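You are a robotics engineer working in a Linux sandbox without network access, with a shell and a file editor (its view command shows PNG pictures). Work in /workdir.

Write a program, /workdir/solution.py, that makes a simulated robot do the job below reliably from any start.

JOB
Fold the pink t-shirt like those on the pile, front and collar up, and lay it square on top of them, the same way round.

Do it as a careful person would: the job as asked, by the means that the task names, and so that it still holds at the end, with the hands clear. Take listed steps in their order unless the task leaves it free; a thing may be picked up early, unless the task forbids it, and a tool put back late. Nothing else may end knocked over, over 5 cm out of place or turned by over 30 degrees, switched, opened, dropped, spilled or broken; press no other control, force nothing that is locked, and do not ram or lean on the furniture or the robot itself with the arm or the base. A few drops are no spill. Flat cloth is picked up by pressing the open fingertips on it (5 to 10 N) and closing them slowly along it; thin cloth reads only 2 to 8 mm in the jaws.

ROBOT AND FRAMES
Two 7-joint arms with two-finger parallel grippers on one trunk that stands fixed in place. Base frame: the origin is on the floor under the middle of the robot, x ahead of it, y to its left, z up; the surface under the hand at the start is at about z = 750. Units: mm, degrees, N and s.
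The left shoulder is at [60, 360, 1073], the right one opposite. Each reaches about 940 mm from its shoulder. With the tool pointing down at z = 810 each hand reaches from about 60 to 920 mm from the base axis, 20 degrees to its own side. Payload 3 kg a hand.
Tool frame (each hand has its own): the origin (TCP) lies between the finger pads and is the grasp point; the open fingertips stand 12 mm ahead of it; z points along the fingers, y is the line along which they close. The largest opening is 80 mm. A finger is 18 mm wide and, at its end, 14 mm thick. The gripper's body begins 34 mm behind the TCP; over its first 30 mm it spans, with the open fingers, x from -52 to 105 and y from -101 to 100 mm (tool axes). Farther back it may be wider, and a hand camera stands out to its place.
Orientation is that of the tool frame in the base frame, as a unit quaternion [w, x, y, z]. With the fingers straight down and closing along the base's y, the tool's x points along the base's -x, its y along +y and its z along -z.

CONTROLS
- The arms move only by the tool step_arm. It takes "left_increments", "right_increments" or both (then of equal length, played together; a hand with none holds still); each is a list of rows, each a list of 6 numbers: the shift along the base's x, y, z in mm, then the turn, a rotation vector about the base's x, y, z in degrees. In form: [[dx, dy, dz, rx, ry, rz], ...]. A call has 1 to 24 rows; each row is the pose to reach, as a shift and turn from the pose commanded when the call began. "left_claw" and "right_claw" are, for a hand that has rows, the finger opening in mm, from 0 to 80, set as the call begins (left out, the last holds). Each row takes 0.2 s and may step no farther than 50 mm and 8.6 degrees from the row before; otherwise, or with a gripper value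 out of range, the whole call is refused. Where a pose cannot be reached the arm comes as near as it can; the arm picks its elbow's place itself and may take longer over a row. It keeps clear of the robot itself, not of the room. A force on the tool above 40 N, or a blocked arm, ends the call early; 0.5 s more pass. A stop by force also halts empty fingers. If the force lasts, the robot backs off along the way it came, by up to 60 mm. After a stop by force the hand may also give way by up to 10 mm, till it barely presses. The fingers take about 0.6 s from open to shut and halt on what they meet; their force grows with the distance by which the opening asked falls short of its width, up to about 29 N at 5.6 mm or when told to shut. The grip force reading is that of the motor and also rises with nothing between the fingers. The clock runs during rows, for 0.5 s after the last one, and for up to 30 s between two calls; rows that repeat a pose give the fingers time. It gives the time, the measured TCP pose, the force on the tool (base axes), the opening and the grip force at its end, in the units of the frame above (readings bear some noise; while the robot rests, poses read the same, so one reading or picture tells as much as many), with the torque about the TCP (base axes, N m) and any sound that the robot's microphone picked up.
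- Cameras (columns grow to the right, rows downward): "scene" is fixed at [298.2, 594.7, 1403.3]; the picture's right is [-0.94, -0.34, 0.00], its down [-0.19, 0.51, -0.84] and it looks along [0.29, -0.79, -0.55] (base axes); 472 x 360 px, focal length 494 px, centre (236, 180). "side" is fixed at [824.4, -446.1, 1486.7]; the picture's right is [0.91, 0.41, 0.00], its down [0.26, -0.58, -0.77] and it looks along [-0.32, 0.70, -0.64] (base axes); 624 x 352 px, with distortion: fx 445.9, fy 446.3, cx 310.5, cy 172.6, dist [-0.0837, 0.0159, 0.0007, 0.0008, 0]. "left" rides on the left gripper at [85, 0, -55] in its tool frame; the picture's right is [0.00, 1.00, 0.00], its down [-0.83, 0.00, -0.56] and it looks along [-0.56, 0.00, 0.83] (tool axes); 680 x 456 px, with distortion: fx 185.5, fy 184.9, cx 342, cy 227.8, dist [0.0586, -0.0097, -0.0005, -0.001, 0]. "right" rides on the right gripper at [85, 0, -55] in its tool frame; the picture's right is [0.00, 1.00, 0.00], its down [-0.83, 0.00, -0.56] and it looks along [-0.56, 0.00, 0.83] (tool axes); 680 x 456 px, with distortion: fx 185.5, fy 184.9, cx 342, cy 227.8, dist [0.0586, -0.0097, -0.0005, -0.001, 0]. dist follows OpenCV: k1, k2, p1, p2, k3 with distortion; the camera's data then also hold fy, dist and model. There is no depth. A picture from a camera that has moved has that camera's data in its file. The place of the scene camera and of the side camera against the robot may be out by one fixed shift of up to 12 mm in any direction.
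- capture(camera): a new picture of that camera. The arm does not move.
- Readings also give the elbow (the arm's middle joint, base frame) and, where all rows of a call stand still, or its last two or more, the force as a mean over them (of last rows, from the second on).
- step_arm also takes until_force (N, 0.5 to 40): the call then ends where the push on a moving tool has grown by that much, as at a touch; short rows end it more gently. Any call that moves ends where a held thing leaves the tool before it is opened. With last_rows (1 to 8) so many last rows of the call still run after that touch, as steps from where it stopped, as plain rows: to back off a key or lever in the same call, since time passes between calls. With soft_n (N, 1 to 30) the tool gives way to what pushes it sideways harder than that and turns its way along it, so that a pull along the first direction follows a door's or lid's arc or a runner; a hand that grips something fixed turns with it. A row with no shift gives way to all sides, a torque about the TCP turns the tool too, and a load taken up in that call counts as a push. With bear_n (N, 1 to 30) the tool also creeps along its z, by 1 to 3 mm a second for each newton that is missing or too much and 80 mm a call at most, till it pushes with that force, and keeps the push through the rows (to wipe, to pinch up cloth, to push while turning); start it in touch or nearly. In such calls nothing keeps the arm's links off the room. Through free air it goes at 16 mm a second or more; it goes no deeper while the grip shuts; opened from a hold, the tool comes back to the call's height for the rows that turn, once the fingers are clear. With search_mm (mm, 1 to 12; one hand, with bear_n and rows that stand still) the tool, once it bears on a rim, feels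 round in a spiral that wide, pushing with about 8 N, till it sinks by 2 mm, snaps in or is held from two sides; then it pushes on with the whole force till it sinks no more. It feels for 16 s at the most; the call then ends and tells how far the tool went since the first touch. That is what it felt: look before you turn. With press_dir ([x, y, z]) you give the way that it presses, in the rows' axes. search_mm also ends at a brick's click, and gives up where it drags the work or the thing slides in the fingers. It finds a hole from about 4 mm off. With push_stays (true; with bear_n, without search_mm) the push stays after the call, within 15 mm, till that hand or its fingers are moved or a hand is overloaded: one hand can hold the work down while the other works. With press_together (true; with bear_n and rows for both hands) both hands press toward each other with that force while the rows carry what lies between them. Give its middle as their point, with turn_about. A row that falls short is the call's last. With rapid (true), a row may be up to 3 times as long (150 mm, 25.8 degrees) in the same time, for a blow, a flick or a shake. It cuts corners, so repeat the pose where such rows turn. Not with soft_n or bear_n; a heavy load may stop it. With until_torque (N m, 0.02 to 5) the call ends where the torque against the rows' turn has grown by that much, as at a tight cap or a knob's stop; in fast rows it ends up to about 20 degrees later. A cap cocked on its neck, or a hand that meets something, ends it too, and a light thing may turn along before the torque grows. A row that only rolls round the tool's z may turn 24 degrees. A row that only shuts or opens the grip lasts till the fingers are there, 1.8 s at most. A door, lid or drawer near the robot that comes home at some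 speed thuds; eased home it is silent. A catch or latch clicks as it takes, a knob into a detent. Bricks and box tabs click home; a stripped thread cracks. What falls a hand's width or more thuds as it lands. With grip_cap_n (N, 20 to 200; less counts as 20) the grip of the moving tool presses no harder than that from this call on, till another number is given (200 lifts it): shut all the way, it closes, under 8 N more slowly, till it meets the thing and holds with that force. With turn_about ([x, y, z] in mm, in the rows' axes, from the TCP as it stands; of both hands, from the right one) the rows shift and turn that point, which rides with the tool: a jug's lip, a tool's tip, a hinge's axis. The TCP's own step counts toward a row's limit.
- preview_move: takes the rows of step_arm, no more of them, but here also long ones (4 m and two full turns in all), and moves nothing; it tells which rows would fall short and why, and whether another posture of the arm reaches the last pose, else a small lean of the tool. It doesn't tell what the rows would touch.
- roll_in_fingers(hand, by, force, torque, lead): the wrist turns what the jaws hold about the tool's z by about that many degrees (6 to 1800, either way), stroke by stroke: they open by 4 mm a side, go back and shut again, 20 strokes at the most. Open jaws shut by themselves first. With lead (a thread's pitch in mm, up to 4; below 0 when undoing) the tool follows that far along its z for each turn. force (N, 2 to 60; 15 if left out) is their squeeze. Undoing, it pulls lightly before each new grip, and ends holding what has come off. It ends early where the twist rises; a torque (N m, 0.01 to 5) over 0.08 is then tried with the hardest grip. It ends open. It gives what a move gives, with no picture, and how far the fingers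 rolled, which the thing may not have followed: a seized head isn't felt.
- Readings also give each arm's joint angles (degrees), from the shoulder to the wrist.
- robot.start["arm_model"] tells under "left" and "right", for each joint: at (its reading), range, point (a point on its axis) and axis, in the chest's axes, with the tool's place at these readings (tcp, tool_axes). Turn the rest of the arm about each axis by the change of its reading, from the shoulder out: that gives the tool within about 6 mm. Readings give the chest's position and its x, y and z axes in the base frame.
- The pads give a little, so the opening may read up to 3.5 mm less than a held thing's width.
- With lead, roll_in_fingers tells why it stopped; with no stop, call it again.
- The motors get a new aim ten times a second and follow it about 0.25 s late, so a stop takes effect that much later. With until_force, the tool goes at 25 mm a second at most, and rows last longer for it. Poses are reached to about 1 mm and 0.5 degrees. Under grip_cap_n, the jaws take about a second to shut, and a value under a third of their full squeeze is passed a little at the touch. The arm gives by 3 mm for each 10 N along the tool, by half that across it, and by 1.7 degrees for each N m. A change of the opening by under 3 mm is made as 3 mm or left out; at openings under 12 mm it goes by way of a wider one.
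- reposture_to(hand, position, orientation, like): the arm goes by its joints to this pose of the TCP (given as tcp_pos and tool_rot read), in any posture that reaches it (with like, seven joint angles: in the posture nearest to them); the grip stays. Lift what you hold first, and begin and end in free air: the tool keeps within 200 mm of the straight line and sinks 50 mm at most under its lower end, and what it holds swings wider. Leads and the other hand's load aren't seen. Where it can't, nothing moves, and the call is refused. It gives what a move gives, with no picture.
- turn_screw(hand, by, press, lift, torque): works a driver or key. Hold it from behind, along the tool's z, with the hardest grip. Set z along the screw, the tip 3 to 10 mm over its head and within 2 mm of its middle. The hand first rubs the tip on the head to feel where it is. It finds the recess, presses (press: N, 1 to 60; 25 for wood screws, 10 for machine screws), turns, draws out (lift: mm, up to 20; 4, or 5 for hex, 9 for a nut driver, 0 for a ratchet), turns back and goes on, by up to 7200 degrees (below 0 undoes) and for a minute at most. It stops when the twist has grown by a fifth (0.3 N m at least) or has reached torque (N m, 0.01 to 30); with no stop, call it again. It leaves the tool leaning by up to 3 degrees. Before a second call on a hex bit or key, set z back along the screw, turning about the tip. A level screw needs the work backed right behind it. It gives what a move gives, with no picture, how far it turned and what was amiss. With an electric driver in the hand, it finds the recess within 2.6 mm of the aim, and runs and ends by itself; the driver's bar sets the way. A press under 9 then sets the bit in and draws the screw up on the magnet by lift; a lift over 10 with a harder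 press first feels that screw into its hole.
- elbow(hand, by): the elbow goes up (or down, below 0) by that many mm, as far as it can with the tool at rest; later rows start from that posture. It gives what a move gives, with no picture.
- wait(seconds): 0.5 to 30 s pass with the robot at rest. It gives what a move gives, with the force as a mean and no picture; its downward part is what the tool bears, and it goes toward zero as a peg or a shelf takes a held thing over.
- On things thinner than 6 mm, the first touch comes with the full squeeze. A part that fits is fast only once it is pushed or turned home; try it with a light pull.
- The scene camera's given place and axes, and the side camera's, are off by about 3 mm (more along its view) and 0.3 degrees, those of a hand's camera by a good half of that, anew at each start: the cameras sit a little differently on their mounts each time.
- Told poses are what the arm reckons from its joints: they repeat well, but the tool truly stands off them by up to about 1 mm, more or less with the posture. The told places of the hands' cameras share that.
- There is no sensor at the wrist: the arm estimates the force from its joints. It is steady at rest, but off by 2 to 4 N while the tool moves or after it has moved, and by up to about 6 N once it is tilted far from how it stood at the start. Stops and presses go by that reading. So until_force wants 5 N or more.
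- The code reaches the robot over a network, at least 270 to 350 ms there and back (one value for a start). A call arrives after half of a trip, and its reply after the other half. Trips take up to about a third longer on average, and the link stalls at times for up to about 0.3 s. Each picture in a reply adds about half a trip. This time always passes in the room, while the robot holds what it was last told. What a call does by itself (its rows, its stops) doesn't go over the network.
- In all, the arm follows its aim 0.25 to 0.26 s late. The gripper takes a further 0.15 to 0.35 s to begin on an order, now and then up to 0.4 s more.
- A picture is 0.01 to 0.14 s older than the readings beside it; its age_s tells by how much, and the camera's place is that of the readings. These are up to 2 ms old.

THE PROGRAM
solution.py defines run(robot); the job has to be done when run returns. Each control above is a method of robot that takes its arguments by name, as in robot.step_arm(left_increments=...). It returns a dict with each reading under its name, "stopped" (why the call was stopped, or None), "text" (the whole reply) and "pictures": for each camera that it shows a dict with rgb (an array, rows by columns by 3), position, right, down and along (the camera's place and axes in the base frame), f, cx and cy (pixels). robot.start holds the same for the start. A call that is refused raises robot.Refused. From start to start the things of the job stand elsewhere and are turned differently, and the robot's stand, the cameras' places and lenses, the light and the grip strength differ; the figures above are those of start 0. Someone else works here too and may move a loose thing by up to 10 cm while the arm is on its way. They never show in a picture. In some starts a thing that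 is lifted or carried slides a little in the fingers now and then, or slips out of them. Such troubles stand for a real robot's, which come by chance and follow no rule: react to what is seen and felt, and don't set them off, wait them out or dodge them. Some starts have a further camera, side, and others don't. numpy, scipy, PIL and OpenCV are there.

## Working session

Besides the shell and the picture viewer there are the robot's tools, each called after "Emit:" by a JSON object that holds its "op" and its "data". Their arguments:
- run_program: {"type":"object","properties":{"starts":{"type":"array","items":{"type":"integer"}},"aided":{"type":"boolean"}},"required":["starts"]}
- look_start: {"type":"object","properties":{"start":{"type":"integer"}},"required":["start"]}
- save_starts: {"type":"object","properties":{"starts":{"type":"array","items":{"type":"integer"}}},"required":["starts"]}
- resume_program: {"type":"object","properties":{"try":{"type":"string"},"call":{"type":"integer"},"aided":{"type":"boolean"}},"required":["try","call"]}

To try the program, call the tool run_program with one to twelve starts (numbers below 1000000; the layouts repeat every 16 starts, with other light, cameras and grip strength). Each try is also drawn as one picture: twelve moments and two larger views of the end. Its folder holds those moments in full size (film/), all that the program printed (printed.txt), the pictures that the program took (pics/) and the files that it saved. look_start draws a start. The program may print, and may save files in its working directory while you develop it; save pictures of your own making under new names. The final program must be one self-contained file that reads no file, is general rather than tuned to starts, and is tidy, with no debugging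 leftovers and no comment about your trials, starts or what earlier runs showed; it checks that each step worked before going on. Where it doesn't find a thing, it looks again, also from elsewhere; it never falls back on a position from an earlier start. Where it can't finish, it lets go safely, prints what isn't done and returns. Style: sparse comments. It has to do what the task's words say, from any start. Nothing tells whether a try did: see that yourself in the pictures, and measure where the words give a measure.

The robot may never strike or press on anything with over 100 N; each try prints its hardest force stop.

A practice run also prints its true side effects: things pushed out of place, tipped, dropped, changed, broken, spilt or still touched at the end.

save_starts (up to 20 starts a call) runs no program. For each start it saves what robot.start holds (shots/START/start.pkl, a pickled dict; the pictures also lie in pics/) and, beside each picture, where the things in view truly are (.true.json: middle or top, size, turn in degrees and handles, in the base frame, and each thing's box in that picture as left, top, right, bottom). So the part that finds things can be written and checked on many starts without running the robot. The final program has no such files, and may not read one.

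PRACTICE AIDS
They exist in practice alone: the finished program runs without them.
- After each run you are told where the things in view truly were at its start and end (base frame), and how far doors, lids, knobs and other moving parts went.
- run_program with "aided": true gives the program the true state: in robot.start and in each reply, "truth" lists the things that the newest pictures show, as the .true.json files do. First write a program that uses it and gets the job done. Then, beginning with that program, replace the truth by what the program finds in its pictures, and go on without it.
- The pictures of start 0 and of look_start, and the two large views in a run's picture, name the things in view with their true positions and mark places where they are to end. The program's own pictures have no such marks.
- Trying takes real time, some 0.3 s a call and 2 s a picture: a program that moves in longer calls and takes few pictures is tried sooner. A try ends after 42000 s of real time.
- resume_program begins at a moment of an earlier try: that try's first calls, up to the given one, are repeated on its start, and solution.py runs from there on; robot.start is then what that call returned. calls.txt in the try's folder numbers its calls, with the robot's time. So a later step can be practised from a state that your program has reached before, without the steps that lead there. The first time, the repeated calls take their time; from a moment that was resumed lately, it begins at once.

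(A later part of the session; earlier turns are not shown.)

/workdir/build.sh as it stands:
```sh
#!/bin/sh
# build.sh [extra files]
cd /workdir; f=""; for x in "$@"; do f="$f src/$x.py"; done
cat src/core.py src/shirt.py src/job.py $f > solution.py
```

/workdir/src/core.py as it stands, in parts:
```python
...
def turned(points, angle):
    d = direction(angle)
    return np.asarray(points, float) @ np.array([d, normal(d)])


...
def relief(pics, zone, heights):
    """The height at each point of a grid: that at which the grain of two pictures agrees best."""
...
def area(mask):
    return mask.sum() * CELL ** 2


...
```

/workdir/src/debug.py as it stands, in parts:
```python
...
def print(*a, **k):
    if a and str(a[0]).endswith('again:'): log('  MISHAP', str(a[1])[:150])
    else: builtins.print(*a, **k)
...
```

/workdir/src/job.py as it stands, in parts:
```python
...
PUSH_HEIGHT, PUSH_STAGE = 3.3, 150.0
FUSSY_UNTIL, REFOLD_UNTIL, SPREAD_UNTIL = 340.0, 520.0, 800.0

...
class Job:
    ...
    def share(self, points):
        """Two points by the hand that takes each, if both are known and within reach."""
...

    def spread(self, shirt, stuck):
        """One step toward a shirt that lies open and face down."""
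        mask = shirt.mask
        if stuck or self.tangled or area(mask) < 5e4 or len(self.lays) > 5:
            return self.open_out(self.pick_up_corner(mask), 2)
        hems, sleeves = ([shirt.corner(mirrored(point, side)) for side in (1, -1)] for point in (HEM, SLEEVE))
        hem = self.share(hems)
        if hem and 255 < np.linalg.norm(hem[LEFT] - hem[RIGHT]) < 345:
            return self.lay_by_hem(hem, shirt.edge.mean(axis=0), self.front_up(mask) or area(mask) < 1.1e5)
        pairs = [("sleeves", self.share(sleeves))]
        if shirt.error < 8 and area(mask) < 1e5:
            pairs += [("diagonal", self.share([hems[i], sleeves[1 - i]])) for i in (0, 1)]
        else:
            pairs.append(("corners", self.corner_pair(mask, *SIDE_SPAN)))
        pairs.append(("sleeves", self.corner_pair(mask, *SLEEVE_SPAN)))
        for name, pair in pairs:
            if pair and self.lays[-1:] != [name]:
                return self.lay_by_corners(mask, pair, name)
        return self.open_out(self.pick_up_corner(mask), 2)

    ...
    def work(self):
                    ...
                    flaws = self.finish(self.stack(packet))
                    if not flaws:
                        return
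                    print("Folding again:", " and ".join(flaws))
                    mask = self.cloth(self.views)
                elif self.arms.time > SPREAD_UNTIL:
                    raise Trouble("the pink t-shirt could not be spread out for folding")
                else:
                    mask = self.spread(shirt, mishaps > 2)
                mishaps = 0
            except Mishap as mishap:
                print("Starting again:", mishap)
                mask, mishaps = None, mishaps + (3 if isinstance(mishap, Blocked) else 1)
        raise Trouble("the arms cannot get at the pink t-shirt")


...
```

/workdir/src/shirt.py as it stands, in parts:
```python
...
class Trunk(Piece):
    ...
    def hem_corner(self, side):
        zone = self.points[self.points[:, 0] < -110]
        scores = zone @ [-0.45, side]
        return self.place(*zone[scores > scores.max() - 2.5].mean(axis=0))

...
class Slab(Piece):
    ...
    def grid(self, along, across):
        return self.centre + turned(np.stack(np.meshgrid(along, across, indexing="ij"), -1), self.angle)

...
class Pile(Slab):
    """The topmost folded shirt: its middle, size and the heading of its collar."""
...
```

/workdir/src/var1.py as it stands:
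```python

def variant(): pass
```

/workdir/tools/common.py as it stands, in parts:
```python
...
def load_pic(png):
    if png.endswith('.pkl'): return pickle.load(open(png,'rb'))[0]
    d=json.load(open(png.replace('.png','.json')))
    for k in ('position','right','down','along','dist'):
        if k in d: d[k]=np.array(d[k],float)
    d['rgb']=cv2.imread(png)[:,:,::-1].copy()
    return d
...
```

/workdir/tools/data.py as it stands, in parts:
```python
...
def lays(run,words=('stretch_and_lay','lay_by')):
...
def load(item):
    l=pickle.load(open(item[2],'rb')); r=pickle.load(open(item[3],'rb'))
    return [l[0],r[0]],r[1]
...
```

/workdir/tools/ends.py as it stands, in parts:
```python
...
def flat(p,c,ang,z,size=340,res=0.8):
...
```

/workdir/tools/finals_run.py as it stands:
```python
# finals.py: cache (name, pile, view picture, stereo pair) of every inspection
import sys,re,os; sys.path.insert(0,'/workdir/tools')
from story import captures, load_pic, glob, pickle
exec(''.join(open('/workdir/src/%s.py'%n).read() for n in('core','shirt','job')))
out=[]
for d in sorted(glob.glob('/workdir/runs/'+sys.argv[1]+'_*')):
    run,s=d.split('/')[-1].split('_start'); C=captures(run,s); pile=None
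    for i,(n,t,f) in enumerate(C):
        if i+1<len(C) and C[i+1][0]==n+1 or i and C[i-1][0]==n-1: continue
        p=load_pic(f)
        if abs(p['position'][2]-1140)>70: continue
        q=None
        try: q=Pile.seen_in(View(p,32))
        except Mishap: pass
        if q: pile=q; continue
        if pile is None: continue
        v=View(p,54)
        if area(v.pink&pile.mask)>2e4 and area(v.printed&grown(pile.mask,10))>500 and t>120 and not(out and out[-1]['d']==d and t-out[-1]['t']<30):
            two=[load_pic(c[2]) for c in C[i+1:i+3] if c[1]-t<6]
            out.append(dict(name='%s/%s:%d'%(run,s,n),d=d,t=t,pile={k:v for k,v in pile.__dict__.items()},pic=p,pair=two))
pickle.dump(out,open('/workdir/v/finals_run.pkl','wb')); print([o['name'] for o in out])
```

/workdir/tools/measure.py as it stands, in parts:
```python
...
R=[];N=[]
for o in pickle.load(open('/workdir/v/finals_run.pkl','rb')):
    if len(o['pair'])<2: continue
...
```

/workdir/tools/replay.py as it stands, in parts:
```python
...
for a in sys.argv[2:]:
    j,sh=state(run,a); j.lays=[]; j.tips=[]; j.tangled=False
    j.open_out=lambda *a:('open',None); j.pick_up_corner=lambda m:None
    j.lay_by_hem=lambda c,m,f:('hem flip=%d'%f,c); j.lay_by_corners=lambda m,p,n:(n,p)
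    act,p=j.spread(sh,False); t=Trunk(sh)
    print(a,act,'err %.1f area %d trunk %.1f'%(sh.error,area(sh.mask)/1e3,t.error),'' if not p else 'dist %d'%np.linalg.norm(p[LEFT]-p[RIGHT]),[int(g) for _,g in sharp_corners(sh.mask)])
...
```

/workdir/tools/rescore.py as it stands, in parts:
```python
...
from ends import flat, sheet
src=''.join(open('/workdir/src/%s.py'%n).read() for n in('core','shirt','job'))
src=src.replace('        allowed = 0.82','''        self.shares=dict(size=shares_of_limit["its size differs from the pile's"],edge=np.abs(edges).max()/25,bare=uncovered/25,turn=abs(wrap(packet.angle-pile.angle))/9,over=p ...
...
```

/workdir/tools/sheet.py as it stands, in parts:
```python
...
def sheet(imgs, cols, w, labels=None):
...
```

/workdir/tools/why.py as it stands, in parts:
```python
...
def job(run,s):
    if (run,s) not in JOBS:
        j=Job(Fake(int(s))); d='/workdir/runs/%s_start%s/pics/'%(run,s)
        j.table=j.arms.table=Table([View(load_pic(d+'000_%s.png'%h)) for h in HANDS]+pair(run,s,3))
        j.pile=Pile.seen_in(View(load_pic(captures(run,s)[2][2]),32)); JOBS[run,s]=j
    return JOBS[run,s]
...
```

```bash
cd /workdir && for f in core shirt job; do cp src/$f.py src/${f}_035.py; done && python - <<'EOF'
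p='/workdir/src/job.py'; s=open(p).read()
def rep(a,b):
    global s
    assert s.count(a)==1,a; s=s.replace(a,b)
rep('def spread(self, shirt, stuck):','def spread(self, shirt, trunk, stuck):')
rep('area(mask) < 5e4 or len(self.lays) > 5:','area(mask) < 5e4 or len(self.lays) > 8:')
rep('''        hem = self.share(hems)
''','''        hem = self.share(hems)
        if not hem and trunk.error < 4.8 and area(mask) > 1.2e5:
            hem = self.share([trunk.hem_corner(side) for side in (1, -1)])
''')
rep('if pair and self.lays[-1:] != [name]:','if pair and self.lays[-1:] != [name] and len(self.lays) < 6:')
rep('self.spread(shirt, mishaps > 2)','self.spread(shirt, trunk, mishaps > 2)')
rep('= 340.0, 520.0, 800.0','= 340.0, 660.0, 1000.0')
open(p,'w').write(s)
EOF
diff src/job_035.py src/job.py; grep -n "spread" src/debug.py src/var1.py src/ghost.py; sed -i 's/j.spread(sh,False); t=Trunk(sh)/j.spread(sh,t,False)/; s/^    act,p=j.spread/    t=Trunk(sh); act,p=j.spread/; s/j.lays=\[\]; j.tips/j.lays=list("abcdef"); j.tips/' tools/replay.py && python tools/replay.py 035 360:210 360:218 360:272 360:279 360:287 360:67 361:99 361:137
```

```text
19c19
< FUSSY_UNTIL, REFOLD_UNTIL, SPREAD_UNTIL = 340.0, 520.0, 800.0
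---
> FUSSY_UNTIL, REFOLD_UNTIL, SPREAD_UNTIL = 340.0, 660.0, 1000.0
352c352
<     def spread(self, shirt, stuck):
---
>     def spread(self, shirt, trunk, stuck):
355c355
<         if stuck or self.tangled or area(mask) < 5e4 or len(self.lays) > 5:
---
>         if stuck or self.tangled or area(mask) < 5e4 or len(self.lays) > 8:
358a359,360
>         if not hem and trunk.error < 4.8 and area(mask) > 1.2e5:
>             hem = self.share([trunk.hem_corner(side) for side in (1, -1)])
368c370
<             if pair and self.lays[-1:] != [name]:
---
>             if pair and self.lays[-1:] != [name] and len(self.lays) < 6:
689c691
<                     mask = self.spread(shirt, mishaps > 2)
---
>                     mask = self.spread(shirt, trunk, mishaps > 2)
360:210 open err 6.3 area 84 trunk 24.2  [56, 72, 95]
360:218 hem flip=1 err 6.4 area 94 trunk 13.0 dist 295 [61, 79, 95, 111]
360:272 hem flip=1 err 7.7 area 89 trunk 9.0 dist 281 [61, 76, 90]
360:279 hem flip=1 err 5.6 area 137 trunk 4.0 dist 302 [88, 92, 94]
360:287 open err 11.5 area 121 trunk 13.7  [69, 89, 102, 110]
360:67 open err 8.4 area 127 trunk 4.6  [55, 87, 92, 109]
361:99 open err 11.7 area 106 trunk 5.5  [90, 95, 102, 105]
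361:137 hem flip=1 err 5.1 area 102 trunk 10.1 dist 302 [49, 69, 97, 100]
```

```bash
cd /workdir && ./build.sh debug var1 ghost >/dev/null; for n in 0 4 8; do timeout 180 python tools/dry.py $n 2>&1 | tail -1; done; ./build.sh; cp solution.py src/solution_036.py; diff src/solution_035.py solution.py | grep -c '^>' ; awk 'length>120' solution.py | wc -l; grep -c "truth\|open(" solution.py
```

```text
done 115 3
done 150 3
done 148 3
7
0
0
```

```bash
cd /workdir && sed -n 70,76p src/debug.py; cmp solution.py src/solution_036.py && echo clean
```

```text
    except Cap: end = 'cap'
    except Exception: end = 'crash'; log(traceback.format_exc())
    log(end); print(end, round(robot.t), round(time.time() - t))
after(Job, 'flaws', lambda s, r, *a: log('  FLAWS', r))
after(Slab, 'furrows', lambda s, r, *a: log('  furrows', r * 100))
after(Job, 'lay_by_corners', lambda s, r, *a: log('  laid', a[2]))
clean
```

Emit:
{"op": "run_program", "data": {"starts": [366,367,368,369,370,371,372,373,374,375,376,377]}}

```text
start 366: the program ran to its end; ended at 219 s after 90 calls; force stops 0; side effects: none; picture: runs/036_start366/film.png
truly, at the start (base frame, mm): pink t-shirt middle [565.0, -161.0, 772.0], its own corners (two of the hem, then the upper outer ends) [[518.0, -190.0, 753.0], [568.0, -154.0, 752.0], [605.0, -218.0, 751.0], [507.0, -52.0, 751.0]], the middle of its top edge [606.0, -120.0, 752.0], 22% lying open; folded teal t-shirt middle [490.0, -614.0, 781.0], turned -89.0 degrees; folded cream t-shirt middle [500.0, -610.0, 760.0], turned -91.0 degrees; light switch rocker middle [936.0, 0.0, 1193.0], turned to 7.0 degrees (shut -7.0, open 7.0)
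truly, at the end (base frame, mm): pink t-shirt middle [482.0, -614.0, 806.0], its own corners (two of the hem, then the upper outer ends) [[582.0, -553.0, 798.0], [583.0, -680.0, 798.0], [503.0, -587.0, 801.0], [504.0, -638.0, 808.0]], the middle of its top edge [599.0, -602.0, 793.0], 27% lying open; folded teal t-shirt middle [490.0, -615.0, 781.0], turned -89.0 degrees; folded cream t-shirt middle [500.0, -610.0, 760.0], turned -91.0 degrees; perforated press basket middle [555.0, -860.0, 775.0], turned -90.0 degrees; black press plate middle [445.0, -875.0, 765.0], turned -90.0 degrees; pomegranate half middle [340.0, -885.0, 763.0], turned -90.0 degrees; steel juice pan middle [538.0, -975.0, 760.0], turned -90.0 degrees; white drain disc middle [405.0, -975.0, 754.0], turned -90.0 degrees
truly, parts that move: light switch rocker turns from -7 (shut) to 7 (open) degrees: 7 at the start, 7 to 7 on the way, 7 at the end

start 367: the program ran to its end; ended at 431 s after 157 calls; force stops 0; side effects: none; picture: runs/036_start367/film.png
truly, at the start (base frame, mm): pink t-shirt middle [668.0, -224.0, 772.0], its own corners (two of the hem, then the upper outer ends) [[615.0, -240.0, 753.0], [673.0, -219.0, 752.0], [692.0, -290.0, 751.0], [641.0, -104.0, 751.0]], the middle of its top edge [719.0, -196.0, 752.0], 22% lying open; folded teal t-shirt middle [640.0, -664.0, 781.0], turned -89.0 degrees; folded cream t-shirt middle [650.0, -660.0, 760.0], turned -91.0 degrees
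truly, at the end (base frame, mm): pink t-shirt middle [627.0, -664.0, 806.0], its own corners (two of the hem, then the upper outer ends) [[705.0, -570.0, 798.0], [747.0, -728.0, 792.0], [652.0, -649.0, 807.0], [635.0, -692.0, 803.0]], the middle of its top edge [745.0, -660.0, 797.0], 28% lying open; folded teal t-shirt middle [640.0, -664.0, 781.0], turned -89.0 degrees; folded cream t-shirt middle [650.0, -660.0, 760.0], turned -91.0 degrees; perforated press basket middle [705.0, -910.0, 775.0], turned -90.0 degrees; black press plate middle [595.0, -925.0, 765.0], turned -90.0 degrees; pomegranate half middle [490.0, -935.0, 763.0], turned -90.0 degrees; steel juice pan middle [688.0, -1025.0, 760.0], turned -90.0 degrees; white drain disc middle [555.0, -1025.0, 754.0], turned -90.0 degrees
Folding again: a part of it sticks out

start 368: the program ran to its end; ended at 213 s after 81 calls; force stops 0; side effects: none; picture: runs/036_start368/film.png
truly, at the start (base frame, mm): pink t-shirt middle [602.0, 41.0, 772.0], its own corners (two of the hem, then the upper outer ends) [[549.0, 24.0, 753.0], [607.0, 46.0, 752.0], [627.0, -25.0, 751.0], [574.0, 160.0, 751.0]], the middle of its top edge [652.0, 69.0, 752.0], 22% lying open; folded teal t-shirt middle [540.0, -415.0, 781.0], turned -89.0 degrees; folded cream t-shirt middle [550.0, -411.0, 760.0], turned -91.0 degrees
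truly, at the end (base frame, mm): pink t-shirt middle [525.0, -415.0, 806.0], its own corners (two of the hem, then the upper outer ends) [[624.0, -357.0, 804.0], [623.0, -499.0, 809.0], [538.0, -368.0, 809.0], [549.0, -441.0, 815.0]], the middle of its top edge [648.0, -411.0, 793.0], 28% lying open; folded teal t-shirt middle [540.0, -415.0, 781.0], turned -89.0 degrees; folded cream t-shirt middle [550.0, -411.0, 760.0], turned -91.0 degrees; perforated press basket middle [605.0, -660.0, 775.0], turned -90.0 degrees; black press plate middle [495.0, -675.0, 765.0], turned -90.0 degrees; pomegranate half middle [390.0, -685.0, 763.0], turned -90.0 degrees; steel juice pan middle [588.0, -775.0, 760.0], turned -90.0 degrees; white drain disc middle [455.0, -775.0, 754.0], turned -90.0 degrees
truly, parts that move: door lever turns from 0 (shut) to 40 (open) degrees: -0 at the start, -0 to -0 on the way, -0 at the end

start 369: the program ran to its end; ended at 541 s after 219 calls; force stops 0; side effects: none; picture: runs/036_start369/film.png
truly, at the start (base frame, mm): pink t-shirt middle [644.0, 26.0, 772.0], its own corners (two of the hem, then the upper outer ends) [[592.0, 6.0, 753.0], [649.0, 31.0, 752.0], [672.0, -38.0, 751.0], [608.0, 144.0, 751.0]], the middle of its top edge [692.0, 58.0, 752.0], 22% lying open; folded teal t-shirt middle [640.0, -414.0, 781.0], turned -89.0 degrees; folded cream t-shirt middle [650.0, -410.0, 760.0], turned -91.0 degrees
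truly, at the end (base frame, mm): pink t-shirt middle [630.0, -420.0, 807.0], its own corners (two of the hem, then the upper outer ends) [[737.0, -388.0, 796.0], [711.0, -471.0, 803.0], [656.0, -484.0, 807.0], [639.0, -456.0, 796.0]], the middle of its top edge [748.0, -406.0, 793.0], 25% lying open; folded teal t-shirt middle [640.0, -414.0, 781.0], turned -89.0 degrees; folded cream t-shirt middle [650.0, -410.0, 760.0], turned -91.0 degrees; perforated press basket middle [705.0, -660.0, 775.0], turned -90.0 degrees; black press plate middle [595.0, -675.0, 765.0], turned -90.0 degrees; pomegranate half middle [490.0, -685.0, 763.0], turned -90.0 degrees; steel juice pan middle [688.0, -775.0, 760.0], turned -90.0 degrees; white drain disc middle [555.0, -775.0, 754.0], turned -90.0 degrees
truly, parts that move: door lever turns from 0 (shut) to 40 (open) degrees: -0 at the start, -0 to -0 on the way, -0 at the end
Folding again: it is not smooth
Starting again: the arms would meet

start 370: the program ran to its end; ended at 204 s after 76 calls; force stops 0; side effects: none; picture: runs/036_start370/film.png
truly, at the start (base frame, mm): pink t-shirt middle [646.0, -221.0, 772.0], its own corners (two of the hem, then the upper outer ends) [[605.0, -259.0, 753.0], [648.0, -214.0, 752.0], [696.0, -270.0, 751.0], [569.0, -125.0, 751.0]], the middle of its top edge [679.0, -174.0, 752.0], 21% lying open; folded teal t-shirt middle [540.0, -664.0, 781.0], turned -89.0 degrees; folded cream t-shirt middle [550.0, -660.0, 760.0], turned -91.0 degrees
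truly, at the end (base frame, mm): pink t-shirt middle [520.0, -669.0, 807.0], its own corners (two of the hem, then the upper outer ends) [[595.0, -634.0, 801.0], [600.0, -729.0, 806.0], [525.0, -637.0, 812.0], [545.0, -712.0, 800.0]], the middle of its top edge [637.0, -658.0, 793.0], 26% lying open; folded teal t-shirt middle [540.0, -664.0, 781.0], turned -89.0 degrees; folded cream t-shirt middle [550.0, -660.0, 760.0], turned -91.0 degrees; perforated press basket middle [605.0, -910.0, 775.0], turned -90.0 degrees; black press plate middle [495.0, -925.0, 765.0], turned -90.0 degrees; pomegranate half middle [390.0, -935.0, 763.0], turned -90.0 degrees; steel juice pan middle [588.0, -1025.0, 760.0], turned -90.0 degrees; white drain disc middle [455.0, -1025.0, 754.0], turned -90.0 degrees

start 371: the program ran to its end; ended at 217 s after 87 calls; force stops 0; side effects: none; picture: runs/036_start371/film.png
truly, at the start (base frame, mm): pink t-shirt middle [610.0, -244.0, 772.0], its own corners (two of the hem, then the upper outer ends) [[574.0, -287.0, 753.0], [611.0, -237.0, 752.0], [666.0, -287.0, 751.0], [522.0, -158.0, 752.0]], the middle of its top edge [637.0, -193.0, 752.0], 22% lying open
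truly, at the end (base frame, mm): pink t-shirt middle [523.0, -670.0, 806.0], its own corners (two of the hem, then the upper outer ends) [[616.0, -623.0, 802.0], [617.0, -730.0, 804.0], [539.0, -625.0, 806.0], [556.0, -706.0, 803.0]], the middle of its top edge [640.0, -653.0, 793.0], 26% lying open; folded teal t-shirt middle [540.0, -664.0, 781.0], turned -89.0 degrees; folded cream t-shirt middle [550.0, -660.0, 760.0], turned -91.0 degrees; perforated press basket middle [605.0, -910.0, 775.0], turned -90.0 degrees; black press plate middle [495.0, -925.0, 765.0], turned -90.0 degrees; pomegranate half middle [390.0, -935.0, 763.0], turned -90.0 degrees; steel juice pan middle [588.0, -1025.0, 760.0], turned -90.0 degrees; white drain disc middle [455.0, -1025.0, 754.0], turned -90.0 degrees
truly, parts that move: light switch rocker turns from -7 (shut) to 7 (open) degrees: 7 at the start, 7 to 7 on the way, 7 at the end; door lever turns from 0 (shut) to 40 (open) degrees: -0 at the start, -0 to -0 on the way, -0 at the end

start 372: the program ran to its end; ended at 370 s after 134 calls; force stops 0; side effects: none; picture: runs/036_start372/film.png
truly, at the start (base frame, mm): pink t-shirt middle [727.0, 237.0, 772.0], its own corners (two of the hem, then the upper outer ends) [[698.0, 190.0, 753.0], [727.0, 244.0, 752.0], [789.0, 204.0, 751.0], [626.0, 308.0, 752.0]], the middle of its top edge [745.0, 292.0, 752.0], 22% lying open
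truly, at the end (base frame, mm): pink t-shirt middle [947.0, -61.0, 805.0], its own corners (two of the hem, then the upper outer ends) [[970.0, 73.0, 806.0], [1082.0, -20.0, 795.0], [931.0, -25.0, 800.0], [976.0, -77.0, 804.0]], the middle of its top edge [1034.0, 8.0, 793.0], 27% lying open; folded teal t-shirt middle [955.0, -48.0, 781.0], turned -42.0 degrees; folded cream t-shirt middle [960.0, -34.0, 760.0], turned -44.0 degrees
truly, parts that move: light switch rocker turns from -7 (shut) to 7 (open) degrees: 7 at the start, 7 to 7 on the way, 7 at the end; door lever turns from 0 (shut) to 40 (open) degrees: -0 at the start, -0 to -0 on the way, -0 at the end

start 373: the program ran to its end; ended at 195 s after 74 calls; force stops 0; side effects: none; picture: runs/036_start373/film.png
truly, at the start (base frame, mm): pink t-shirt middle [587.0, -282.0, 772.0], its own corners (two of the hem, then the upper outer ends) [[532.0, -290.0, 753.0], [592.0, -278.0, 752.0], [601.0, -351.0, 751.0], [577.0, -159.0, 751.0]], the middle of its top edge [641.0, -261.0, 752.0], 22% lying open
truly, at the end (base frame, mm): pink t-shirt middle [532.0, -718.0, 806.0], its own corners (two of the hem, then the upper outer ends) [[651.0, -680.0, 792.0], [633.0, -770.0, 793.0], [544.0, -680.0, 802.0], [553.0, -758.0, 806.0]], the middle of its top edge [640.0, -705.0, 794.0], 24% lying open; folded teal t-shirt middle [540.0, -714.0, 781.0], turned -89.0 degrees; folded cream t-shirt middle [550.0, -710.0, 760.0], turned -91.0 degrees; perforated press basket middle [605.0, -960.0, 775.0], turned -90.0 degrees; black press plate middle [495.0, -975.0, 765.0], turned -90.0 degrees; pomegranate half middle [390.0, -985.0, 763.0], turned -90.0 degrees; steel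 juice pan middle [588.0, -1075.0, 760.0], turned -90.0 degrees; white drain disc middle [455.0, -1075.0, 754.0], turned -90.0 degrees

start 374: the program ran to its end; ended at 246 s after 97 calls; force stops 0; side effects: none; picture: runs/036_start374/film.png
truly, at the start (base frame, mm): pink t-shirt middle [650.0, -221.0, 772.0], its own corners (two of the hem, then the upper outer ends) [[607.0, -256.0, 753.0], [653.0, -215.0, 752.0], [698.0, -273.0, 751.0], [579.0, -121.0, 751.0]], the middle of its top edge [686.0, -176.0, 752.0], 22% lying open; folded teal t-shirt middle [590.0, -614.0, 781.0], turned -89.0 degrees; folded cream t-shirt middle [600.0, -610.0, 760.0], turned -91.0 degrees
truly, at the end (base frame, mm): pink t-shirt middle [577.0, -614.0, 805.0], its own corners (two of the hem, then the upper outer ends) [[687.0, -567.0, 793.0], [637.0, -683.0, 812.0], [593.0, -561.0, 803.0], [599.0, -653.0, 808.0]], the middle of its top edge [695.0, -613.0, 793.0], 26% lying open; folded teal t-shirt middle [590.0, -614.0, 781.0], turned -89.0 degrees; folded cream t-shirt middle [600.0, -610.0, 760.0], turned -91.0 degrees; perforated press basket middle [655.0, -860.0, 775.0], turned -90.0 degrees; black press plate middle [545.0, -875.0, 765.0], turned -90.0 degrees; pomegranate half middle [440.0, -885.0, 763.0], turned -90.0 degrees; steel juice pan middle [638.0, -975.0, 760.0], turned -90.0 degrees; white drain disc middle [505.0, -975.0, 754.0], turned -90.0 degrees

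start 375: the program ran to its end; ended at 443 s after 163 calls; force stops 0; side effects: none; picture: runs/036_start375/film.png
truly, at the start (base frame, mm): pink t-shirt middle [570.0, -221.0, 772.0], its own corners (two of the hem, then the upper outer ends) [[520.0, -246.0, 753.0], [574.0, -215.0, 752.0], [605.0, -282.0, 751.0], [522.0, -108.0, 751.0]], the middle of its top edge [615.0, -184.0, 752.0], 22% lying open; folded teal t-shirt middle [540.0, -614.0, 781.0], turned -89.0 degrees; folded cream t-shirt middle [550.0, -610.0, 760.0], turned -91.0 degrees
truly, at the end (base frame, mm): pink t-shirt middle [522.0, -614.0, 805.0], its own corners (two of the hem, then the upper outer ends) [[609.0, -553.0, 810.0], [609.0, -680.0, 810.0], [533.0, -568.0, 797.0], [537.0, -644.0, 811.0]], the middle of its top edge [638.0, -614.0, 793.0], 27% lying open; folded teal t-shirt middle [540.0, -614.0, 781.0], turned -89.0 degrees; folded cream t-shirt middle [550.0, -610.0, 760.0], turned -91.0 degrees; perforated press basket middle [605.0, -860.0, 775.0], turned -90.0 degrees; black press plate middle [495.0, -875.0, 765.0], turned -90.0 degrees; pomegranate half middle [390.0, -885.0, 763.0], turned -90.0 degrees; steel juice pan middle [588.0, -975.0, 760.0], turned -90.0 degrees; white drain disc middle [455.0, -975.0, 754.0], turned -90.0 degrees
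Folding again: it is not square on the pile
Starting again: the cloth slipped out

start 376: the program ran to its end; ended at 243 s after 93 calls; force stops 0; side effects: none; picture: runs/036_start376/film.png
truly, at the start (base frame, mm): pink t-shirt middle [642.0, 240.0, 772.0], its own corners (two of the hem, then the upper outer ends) [[606.0, 198.0, 753.0], [644.0, 247.0, 752.0], [698.0, 198.0, 751.0], [554.0, 326.0, 751.0]], the middle of its top edge [669.0, 292.0, 752.0], 22% lying open; folded teal t-shirt middle [887.0, -124.0, 781.0], turned -44.0 degrees; folded cream t-shirt middle [891.0, -114.0, 760.0], turned -46.0 degrees; light switch rocker middle [768.0, 626.0, 1193.0], turned to 7.0 degrees (shut -7.0, open 7.0)
truly, at the end (base frame, mm): pink t-shirt middle [876.0, -126.0, 806.0], its own corners (two of the hem, then the upper outer ends) [[932.0, -17.0, 798.0], [1002.0, -86.0, 795.0], [846.0, -89.0, 802.0], [888.0, -145.0, 802.0]], the middle of its top edge [945.0, -38.0, 796.0], 26% lying open; folded teal t-shirt middle [888.0, -124.0, 781.0], turned -46.0 degrees; folded cream t-shirt middle [895.0, -116.0, 760.0], turned -49.0 degrees; pomegranate half middle [972.0, -421.0, 763.0], turned -45.0 degrees
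truly, parts that move: light switch rocker turns from -7 (shut) to 7 (open) degrees: 7 at the start, 7 to 7 on the way, 7 at the end; door lever turns from 0 (shut) to 40 (open) degrees: -0 at the start, -0 to -0 on the way, -0 at the end

start 377: the program ran to its end; ended at 205 s after 81 calls; force stops 0; side effects: none; picture: runs/036_start377/film.png
truly, at the start (base frame, mm): pink t-shirt middle [644.0, -182.0, 772.0], its own corners (two of the hem, then the upper outer ends) [[598.0, -213.0, 753.0], [648.0, -175.0, 752.0], [687.0, -237.0, 751.0], [582.0, -75.0, 751.0]], the middle of its top edge [684.0, -139.0, 752.0], 22% lying open
truly, at the end (base frame, mm): pink t-shirt middle [578.0, -670.0, 805.0], its own corners (two of the hem, then the upper outer ends) [[693.0, -601.0, 797.0], [684.0, -724.0, 807.0], [587.0, -641.0, 803.0], [580.0, -708.0, 802.0]], the middle of its top edge [689.0, -656.0, 796.0], 26% lying open; folded teal t-shirt middle [590.0, -664.0, 781.0], turned -89.0 degrees; folded cream t-shirt middle [600.0, -660.0, 760.0], turned -91.0 degrees; perforated press basket middle [655.0, -910.0, 775.0], turned -90.0 degrees; black press plate middle [545.0, -925.0, 765.0], turned -90.0 degrees; pomegranate half middle [440.0, -935.0, 763.0], turned -90.0 degrees; steel juice pan middle [638.0, -1025.0, 760.0], turned -90.0 degrees; white drain disc middle [505.0, -1025.0, 754.0], turned -90.0 degrees
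```

```bash
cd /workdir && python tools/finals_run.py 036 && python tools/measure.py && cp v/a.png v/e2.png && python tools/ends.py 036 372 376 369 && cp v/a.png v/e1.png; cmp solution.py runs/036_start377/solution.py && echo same
```

```text
['036/366:86', '036/367:66', '036/367:153', '036/368:77', '036/369:100', '036/369:215', '036/370:72', '036/371:83', '036/372:118', '036/373:70', '036/374:93', '036/375:64', '036/375:159', '036/376:77', '036/377:77']
036/366:86 size=[219. 186.] psize=[220. 184.] edges=[-4.  1.  2.  2.] bare=0 turn=-0.2 over=5 fill=0.96 fur=0.07 chest=34 colh=34 hid=-0.01 collar=6 []
036/367:66 size=[216. 186.] psize=[220. 184.] edges=[-1. 13. -3.  6.] bare=0 turn=-2.0 over=12 fill=0.99 fur=0.14 chest=43 colh=37 hid=0.11 collar=4 ['a part of it sticks out']
036/367:153 size=[217. 186.] psize=[220. 184.] edges=[ 3.  7. -3. 12.] bare=0 turn=7.1 over=8 fill=0.97 fur=0.06 chest=37 colh=31 hid=0.0 collar=-16 []
036/368:77 size=[226. 192.] psize=[222. 186.] edges=[ 4.  6. -1.  4.] bare=0 turn=-1.9 over=6 fill=0.95 fur=0.09 chest=40 colh=37 hid=-0.01 collar=4 []
036/369:100 size=[209. 190.] psize=[221. 184.] edges=[ -1.   3. -10.   2.] bare=0 turn=-0.5 over=7 fill=0.98 fur=0.07 chest=43 colh=34 hid=0.23 collar=-8 ['it is not smooth']
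036/369:215 size=[230. 179.] psize=[221. 186.] edges=[ 4. -2.  4. -4.] bare=0 turn=-3.4 over=6 fill=0.92 fur=0.07 chest=40 colh=37 hid=-0.01 collar=2 []
036/370:72 size=[224. 178.] psize=[221. 184.] edges=[ 8.  6. -7. -8.] bare=0 turn=1.0 over=7 fill=0.95 fur=0.05 chest=37 colh=37 hid=0.03 collar=4 []
036/371:83 size=[214. 184.] psize=[222. 186.] edges=[ 2.  2. -9. -4.] bare=0 turn=-1.3 over=6 fill=0.97 fur=0.05 chest=43 colh=40 hid=0.0 collar=0 []
036/372:118 size=[217. 196.] psize=[219. 186.] edges=[ 1. 10. -6. -0.] bare=0 turn=-1.1 over=7 fill=0.96 fur=0.06 chest=37 colh=37 hid=-0.01 collar=-22 []
036/373:70 size=[217. 167.] psize=[220. 184.] edges=[-5. -3.  1. -4.] bare=0 turn=-2.5 over=11 fill=0.96 fur=0.06 chest=37 colh=37 hid=0.02 collar=12 []
036/374:93 size=[218. 189.] psize=[222. 184.] edges=[ 1.  8. -7. -3.] bare=0 turn=-0.3 over=5 fill=0.96 fur=0.08 chest=34 colh=34 hid=0.08 collar=8 []
036/375:64 size=[216. 185.] psize=[221. 185.] edges=[ 8.  9. -6.  3.] bare=0 turn=-9.3 over=5 fill=0.96 fur=0.06 chest=34 colh=34 hid=0.06 collar=0 ['it is not square on the pile']
036/375:159 size=[215. 191.] psize=[221. 184.] edges=[  2.   5. -11.   4.] bare=0 turn=3.6 over=5 fill=0.95 fur=0.06 chest=37 colh=31 hid=0.07 collar=-10 []
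036/376:77 size=[221. 181.] psize=[220. 186.] edges=[-1. -2.  2.  6.] bare=0 turn=3.2 over=9 fill=0.96 fur=0.09 chest=46 colh=43 hid=0.05 collar=6 []
036/377:77 size=[219. 180.] psize=[222. 186.] edges=[ 0.  4. -4. -6.] bare=0 turn=1.5 over=6 fill=0.98 fur=0.11 chest=37 colh=34 hid=0.06 collar=6 []
same
```

View /workdir/v/e2.png

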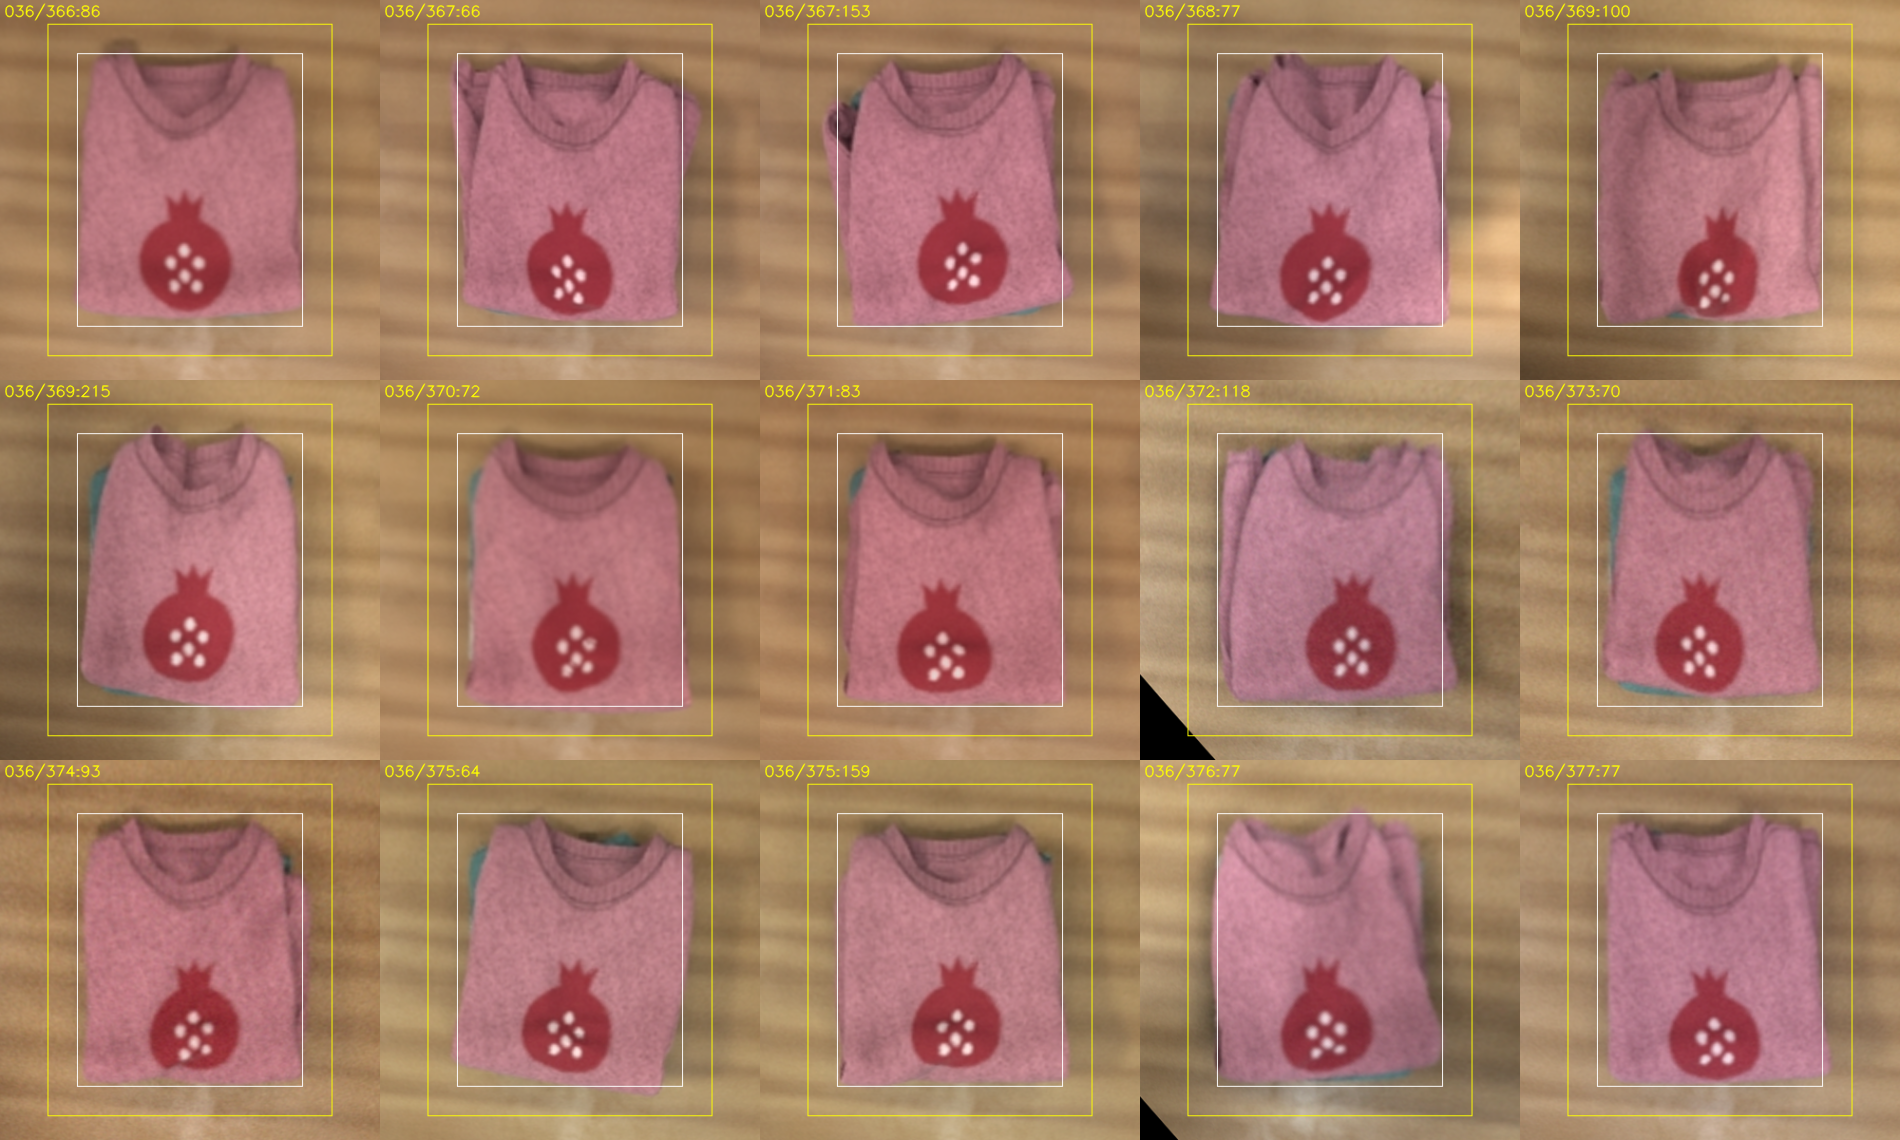

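View /workdir/v/e1.png

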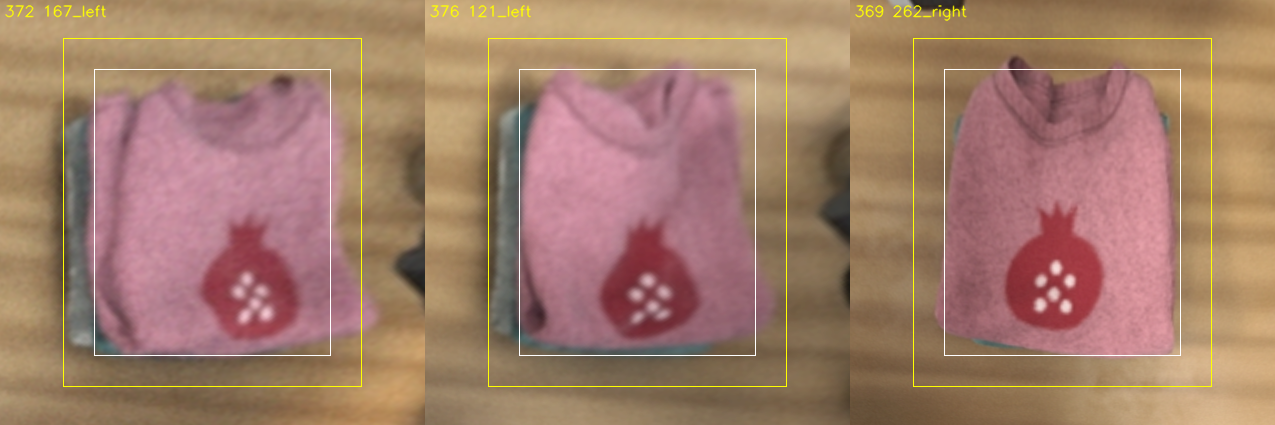

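```bash
cd /workdir && python - <<'EOF'
import sys,pickle; sys.path.insert(0,'tools')
from ends import *
exec(''.join(open('/workdir/src/%s.py'%n).read() for n in('core','shirt','job')))
O={o['name']:o for o in pickle.load(open('v/finals_run.pkl','rb'))}
ims=[];N=[]
for s,name,c,ang,pink in((372,'036/372:118',(955,-48),48,(947,-61)),(376,'036/376:77',(888,-124),44,(876,-126))):
    o=O[name]; pile=Pile.__new__(Pile); pile.__dict__=o['pile']
    corner=pile.grid(np.arange(-100,-70,1.5),np.arange(-92,-62,1.5))
    h=float(np.median(relief(o['pair'],corner,np.arange(20.,140.,3.))))
    p=load_pic(sorted(glob.glob('runs/036_start%d/pics/*.png'%s))[-1])
    print(s,'corner height',h,'camera',np.round(p['position']),'true pink middle vs teal (along, across)',turned(np.subtract(pink,c),-ang).round())
    ims+=[flat(o['pic'],pile.centre,pile.angle,750+h),flat(p,c,ang,750+h)]; N+=['%d before push z=%d'%(s,750+h),'%d after push'%s]
cv2.imwrite('v/a.png',sheet(ims,4,425,N))
EOF
```

```text
372 corner height 83.0 camera [ 657.   66. 1153.] true pink middle vs teal (along, across) [-15.  -3.]
376 corner height 122.0 camera [ 628.    8. 1152.] true pink middle vs teal (along, across) [-10.   7.]
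```

View /workdir/v/a.png

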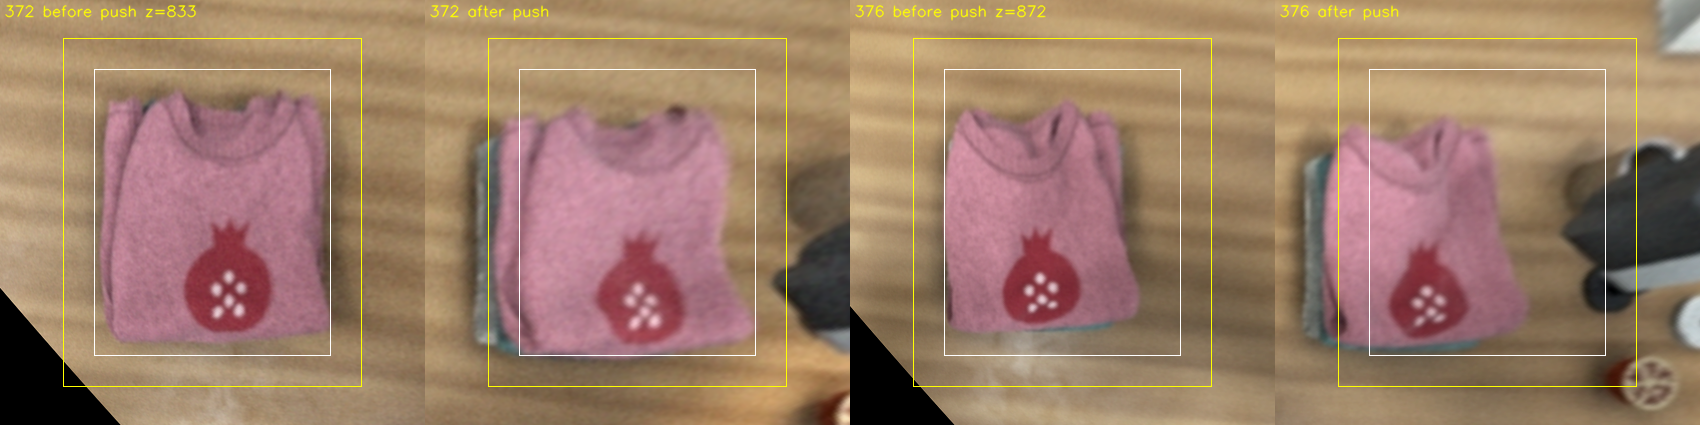

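```bash
cd /workdir && cmp solution.py src/solution_036.py && echo identical && python3 -m py_compile solution.py && echo compiles && wc -l solution.py && grep -nE "open\(|np\.load|pickle|imwrite|imread|truth" solution.py | head
```

```text
identical
compiles
1470 solution.py
```

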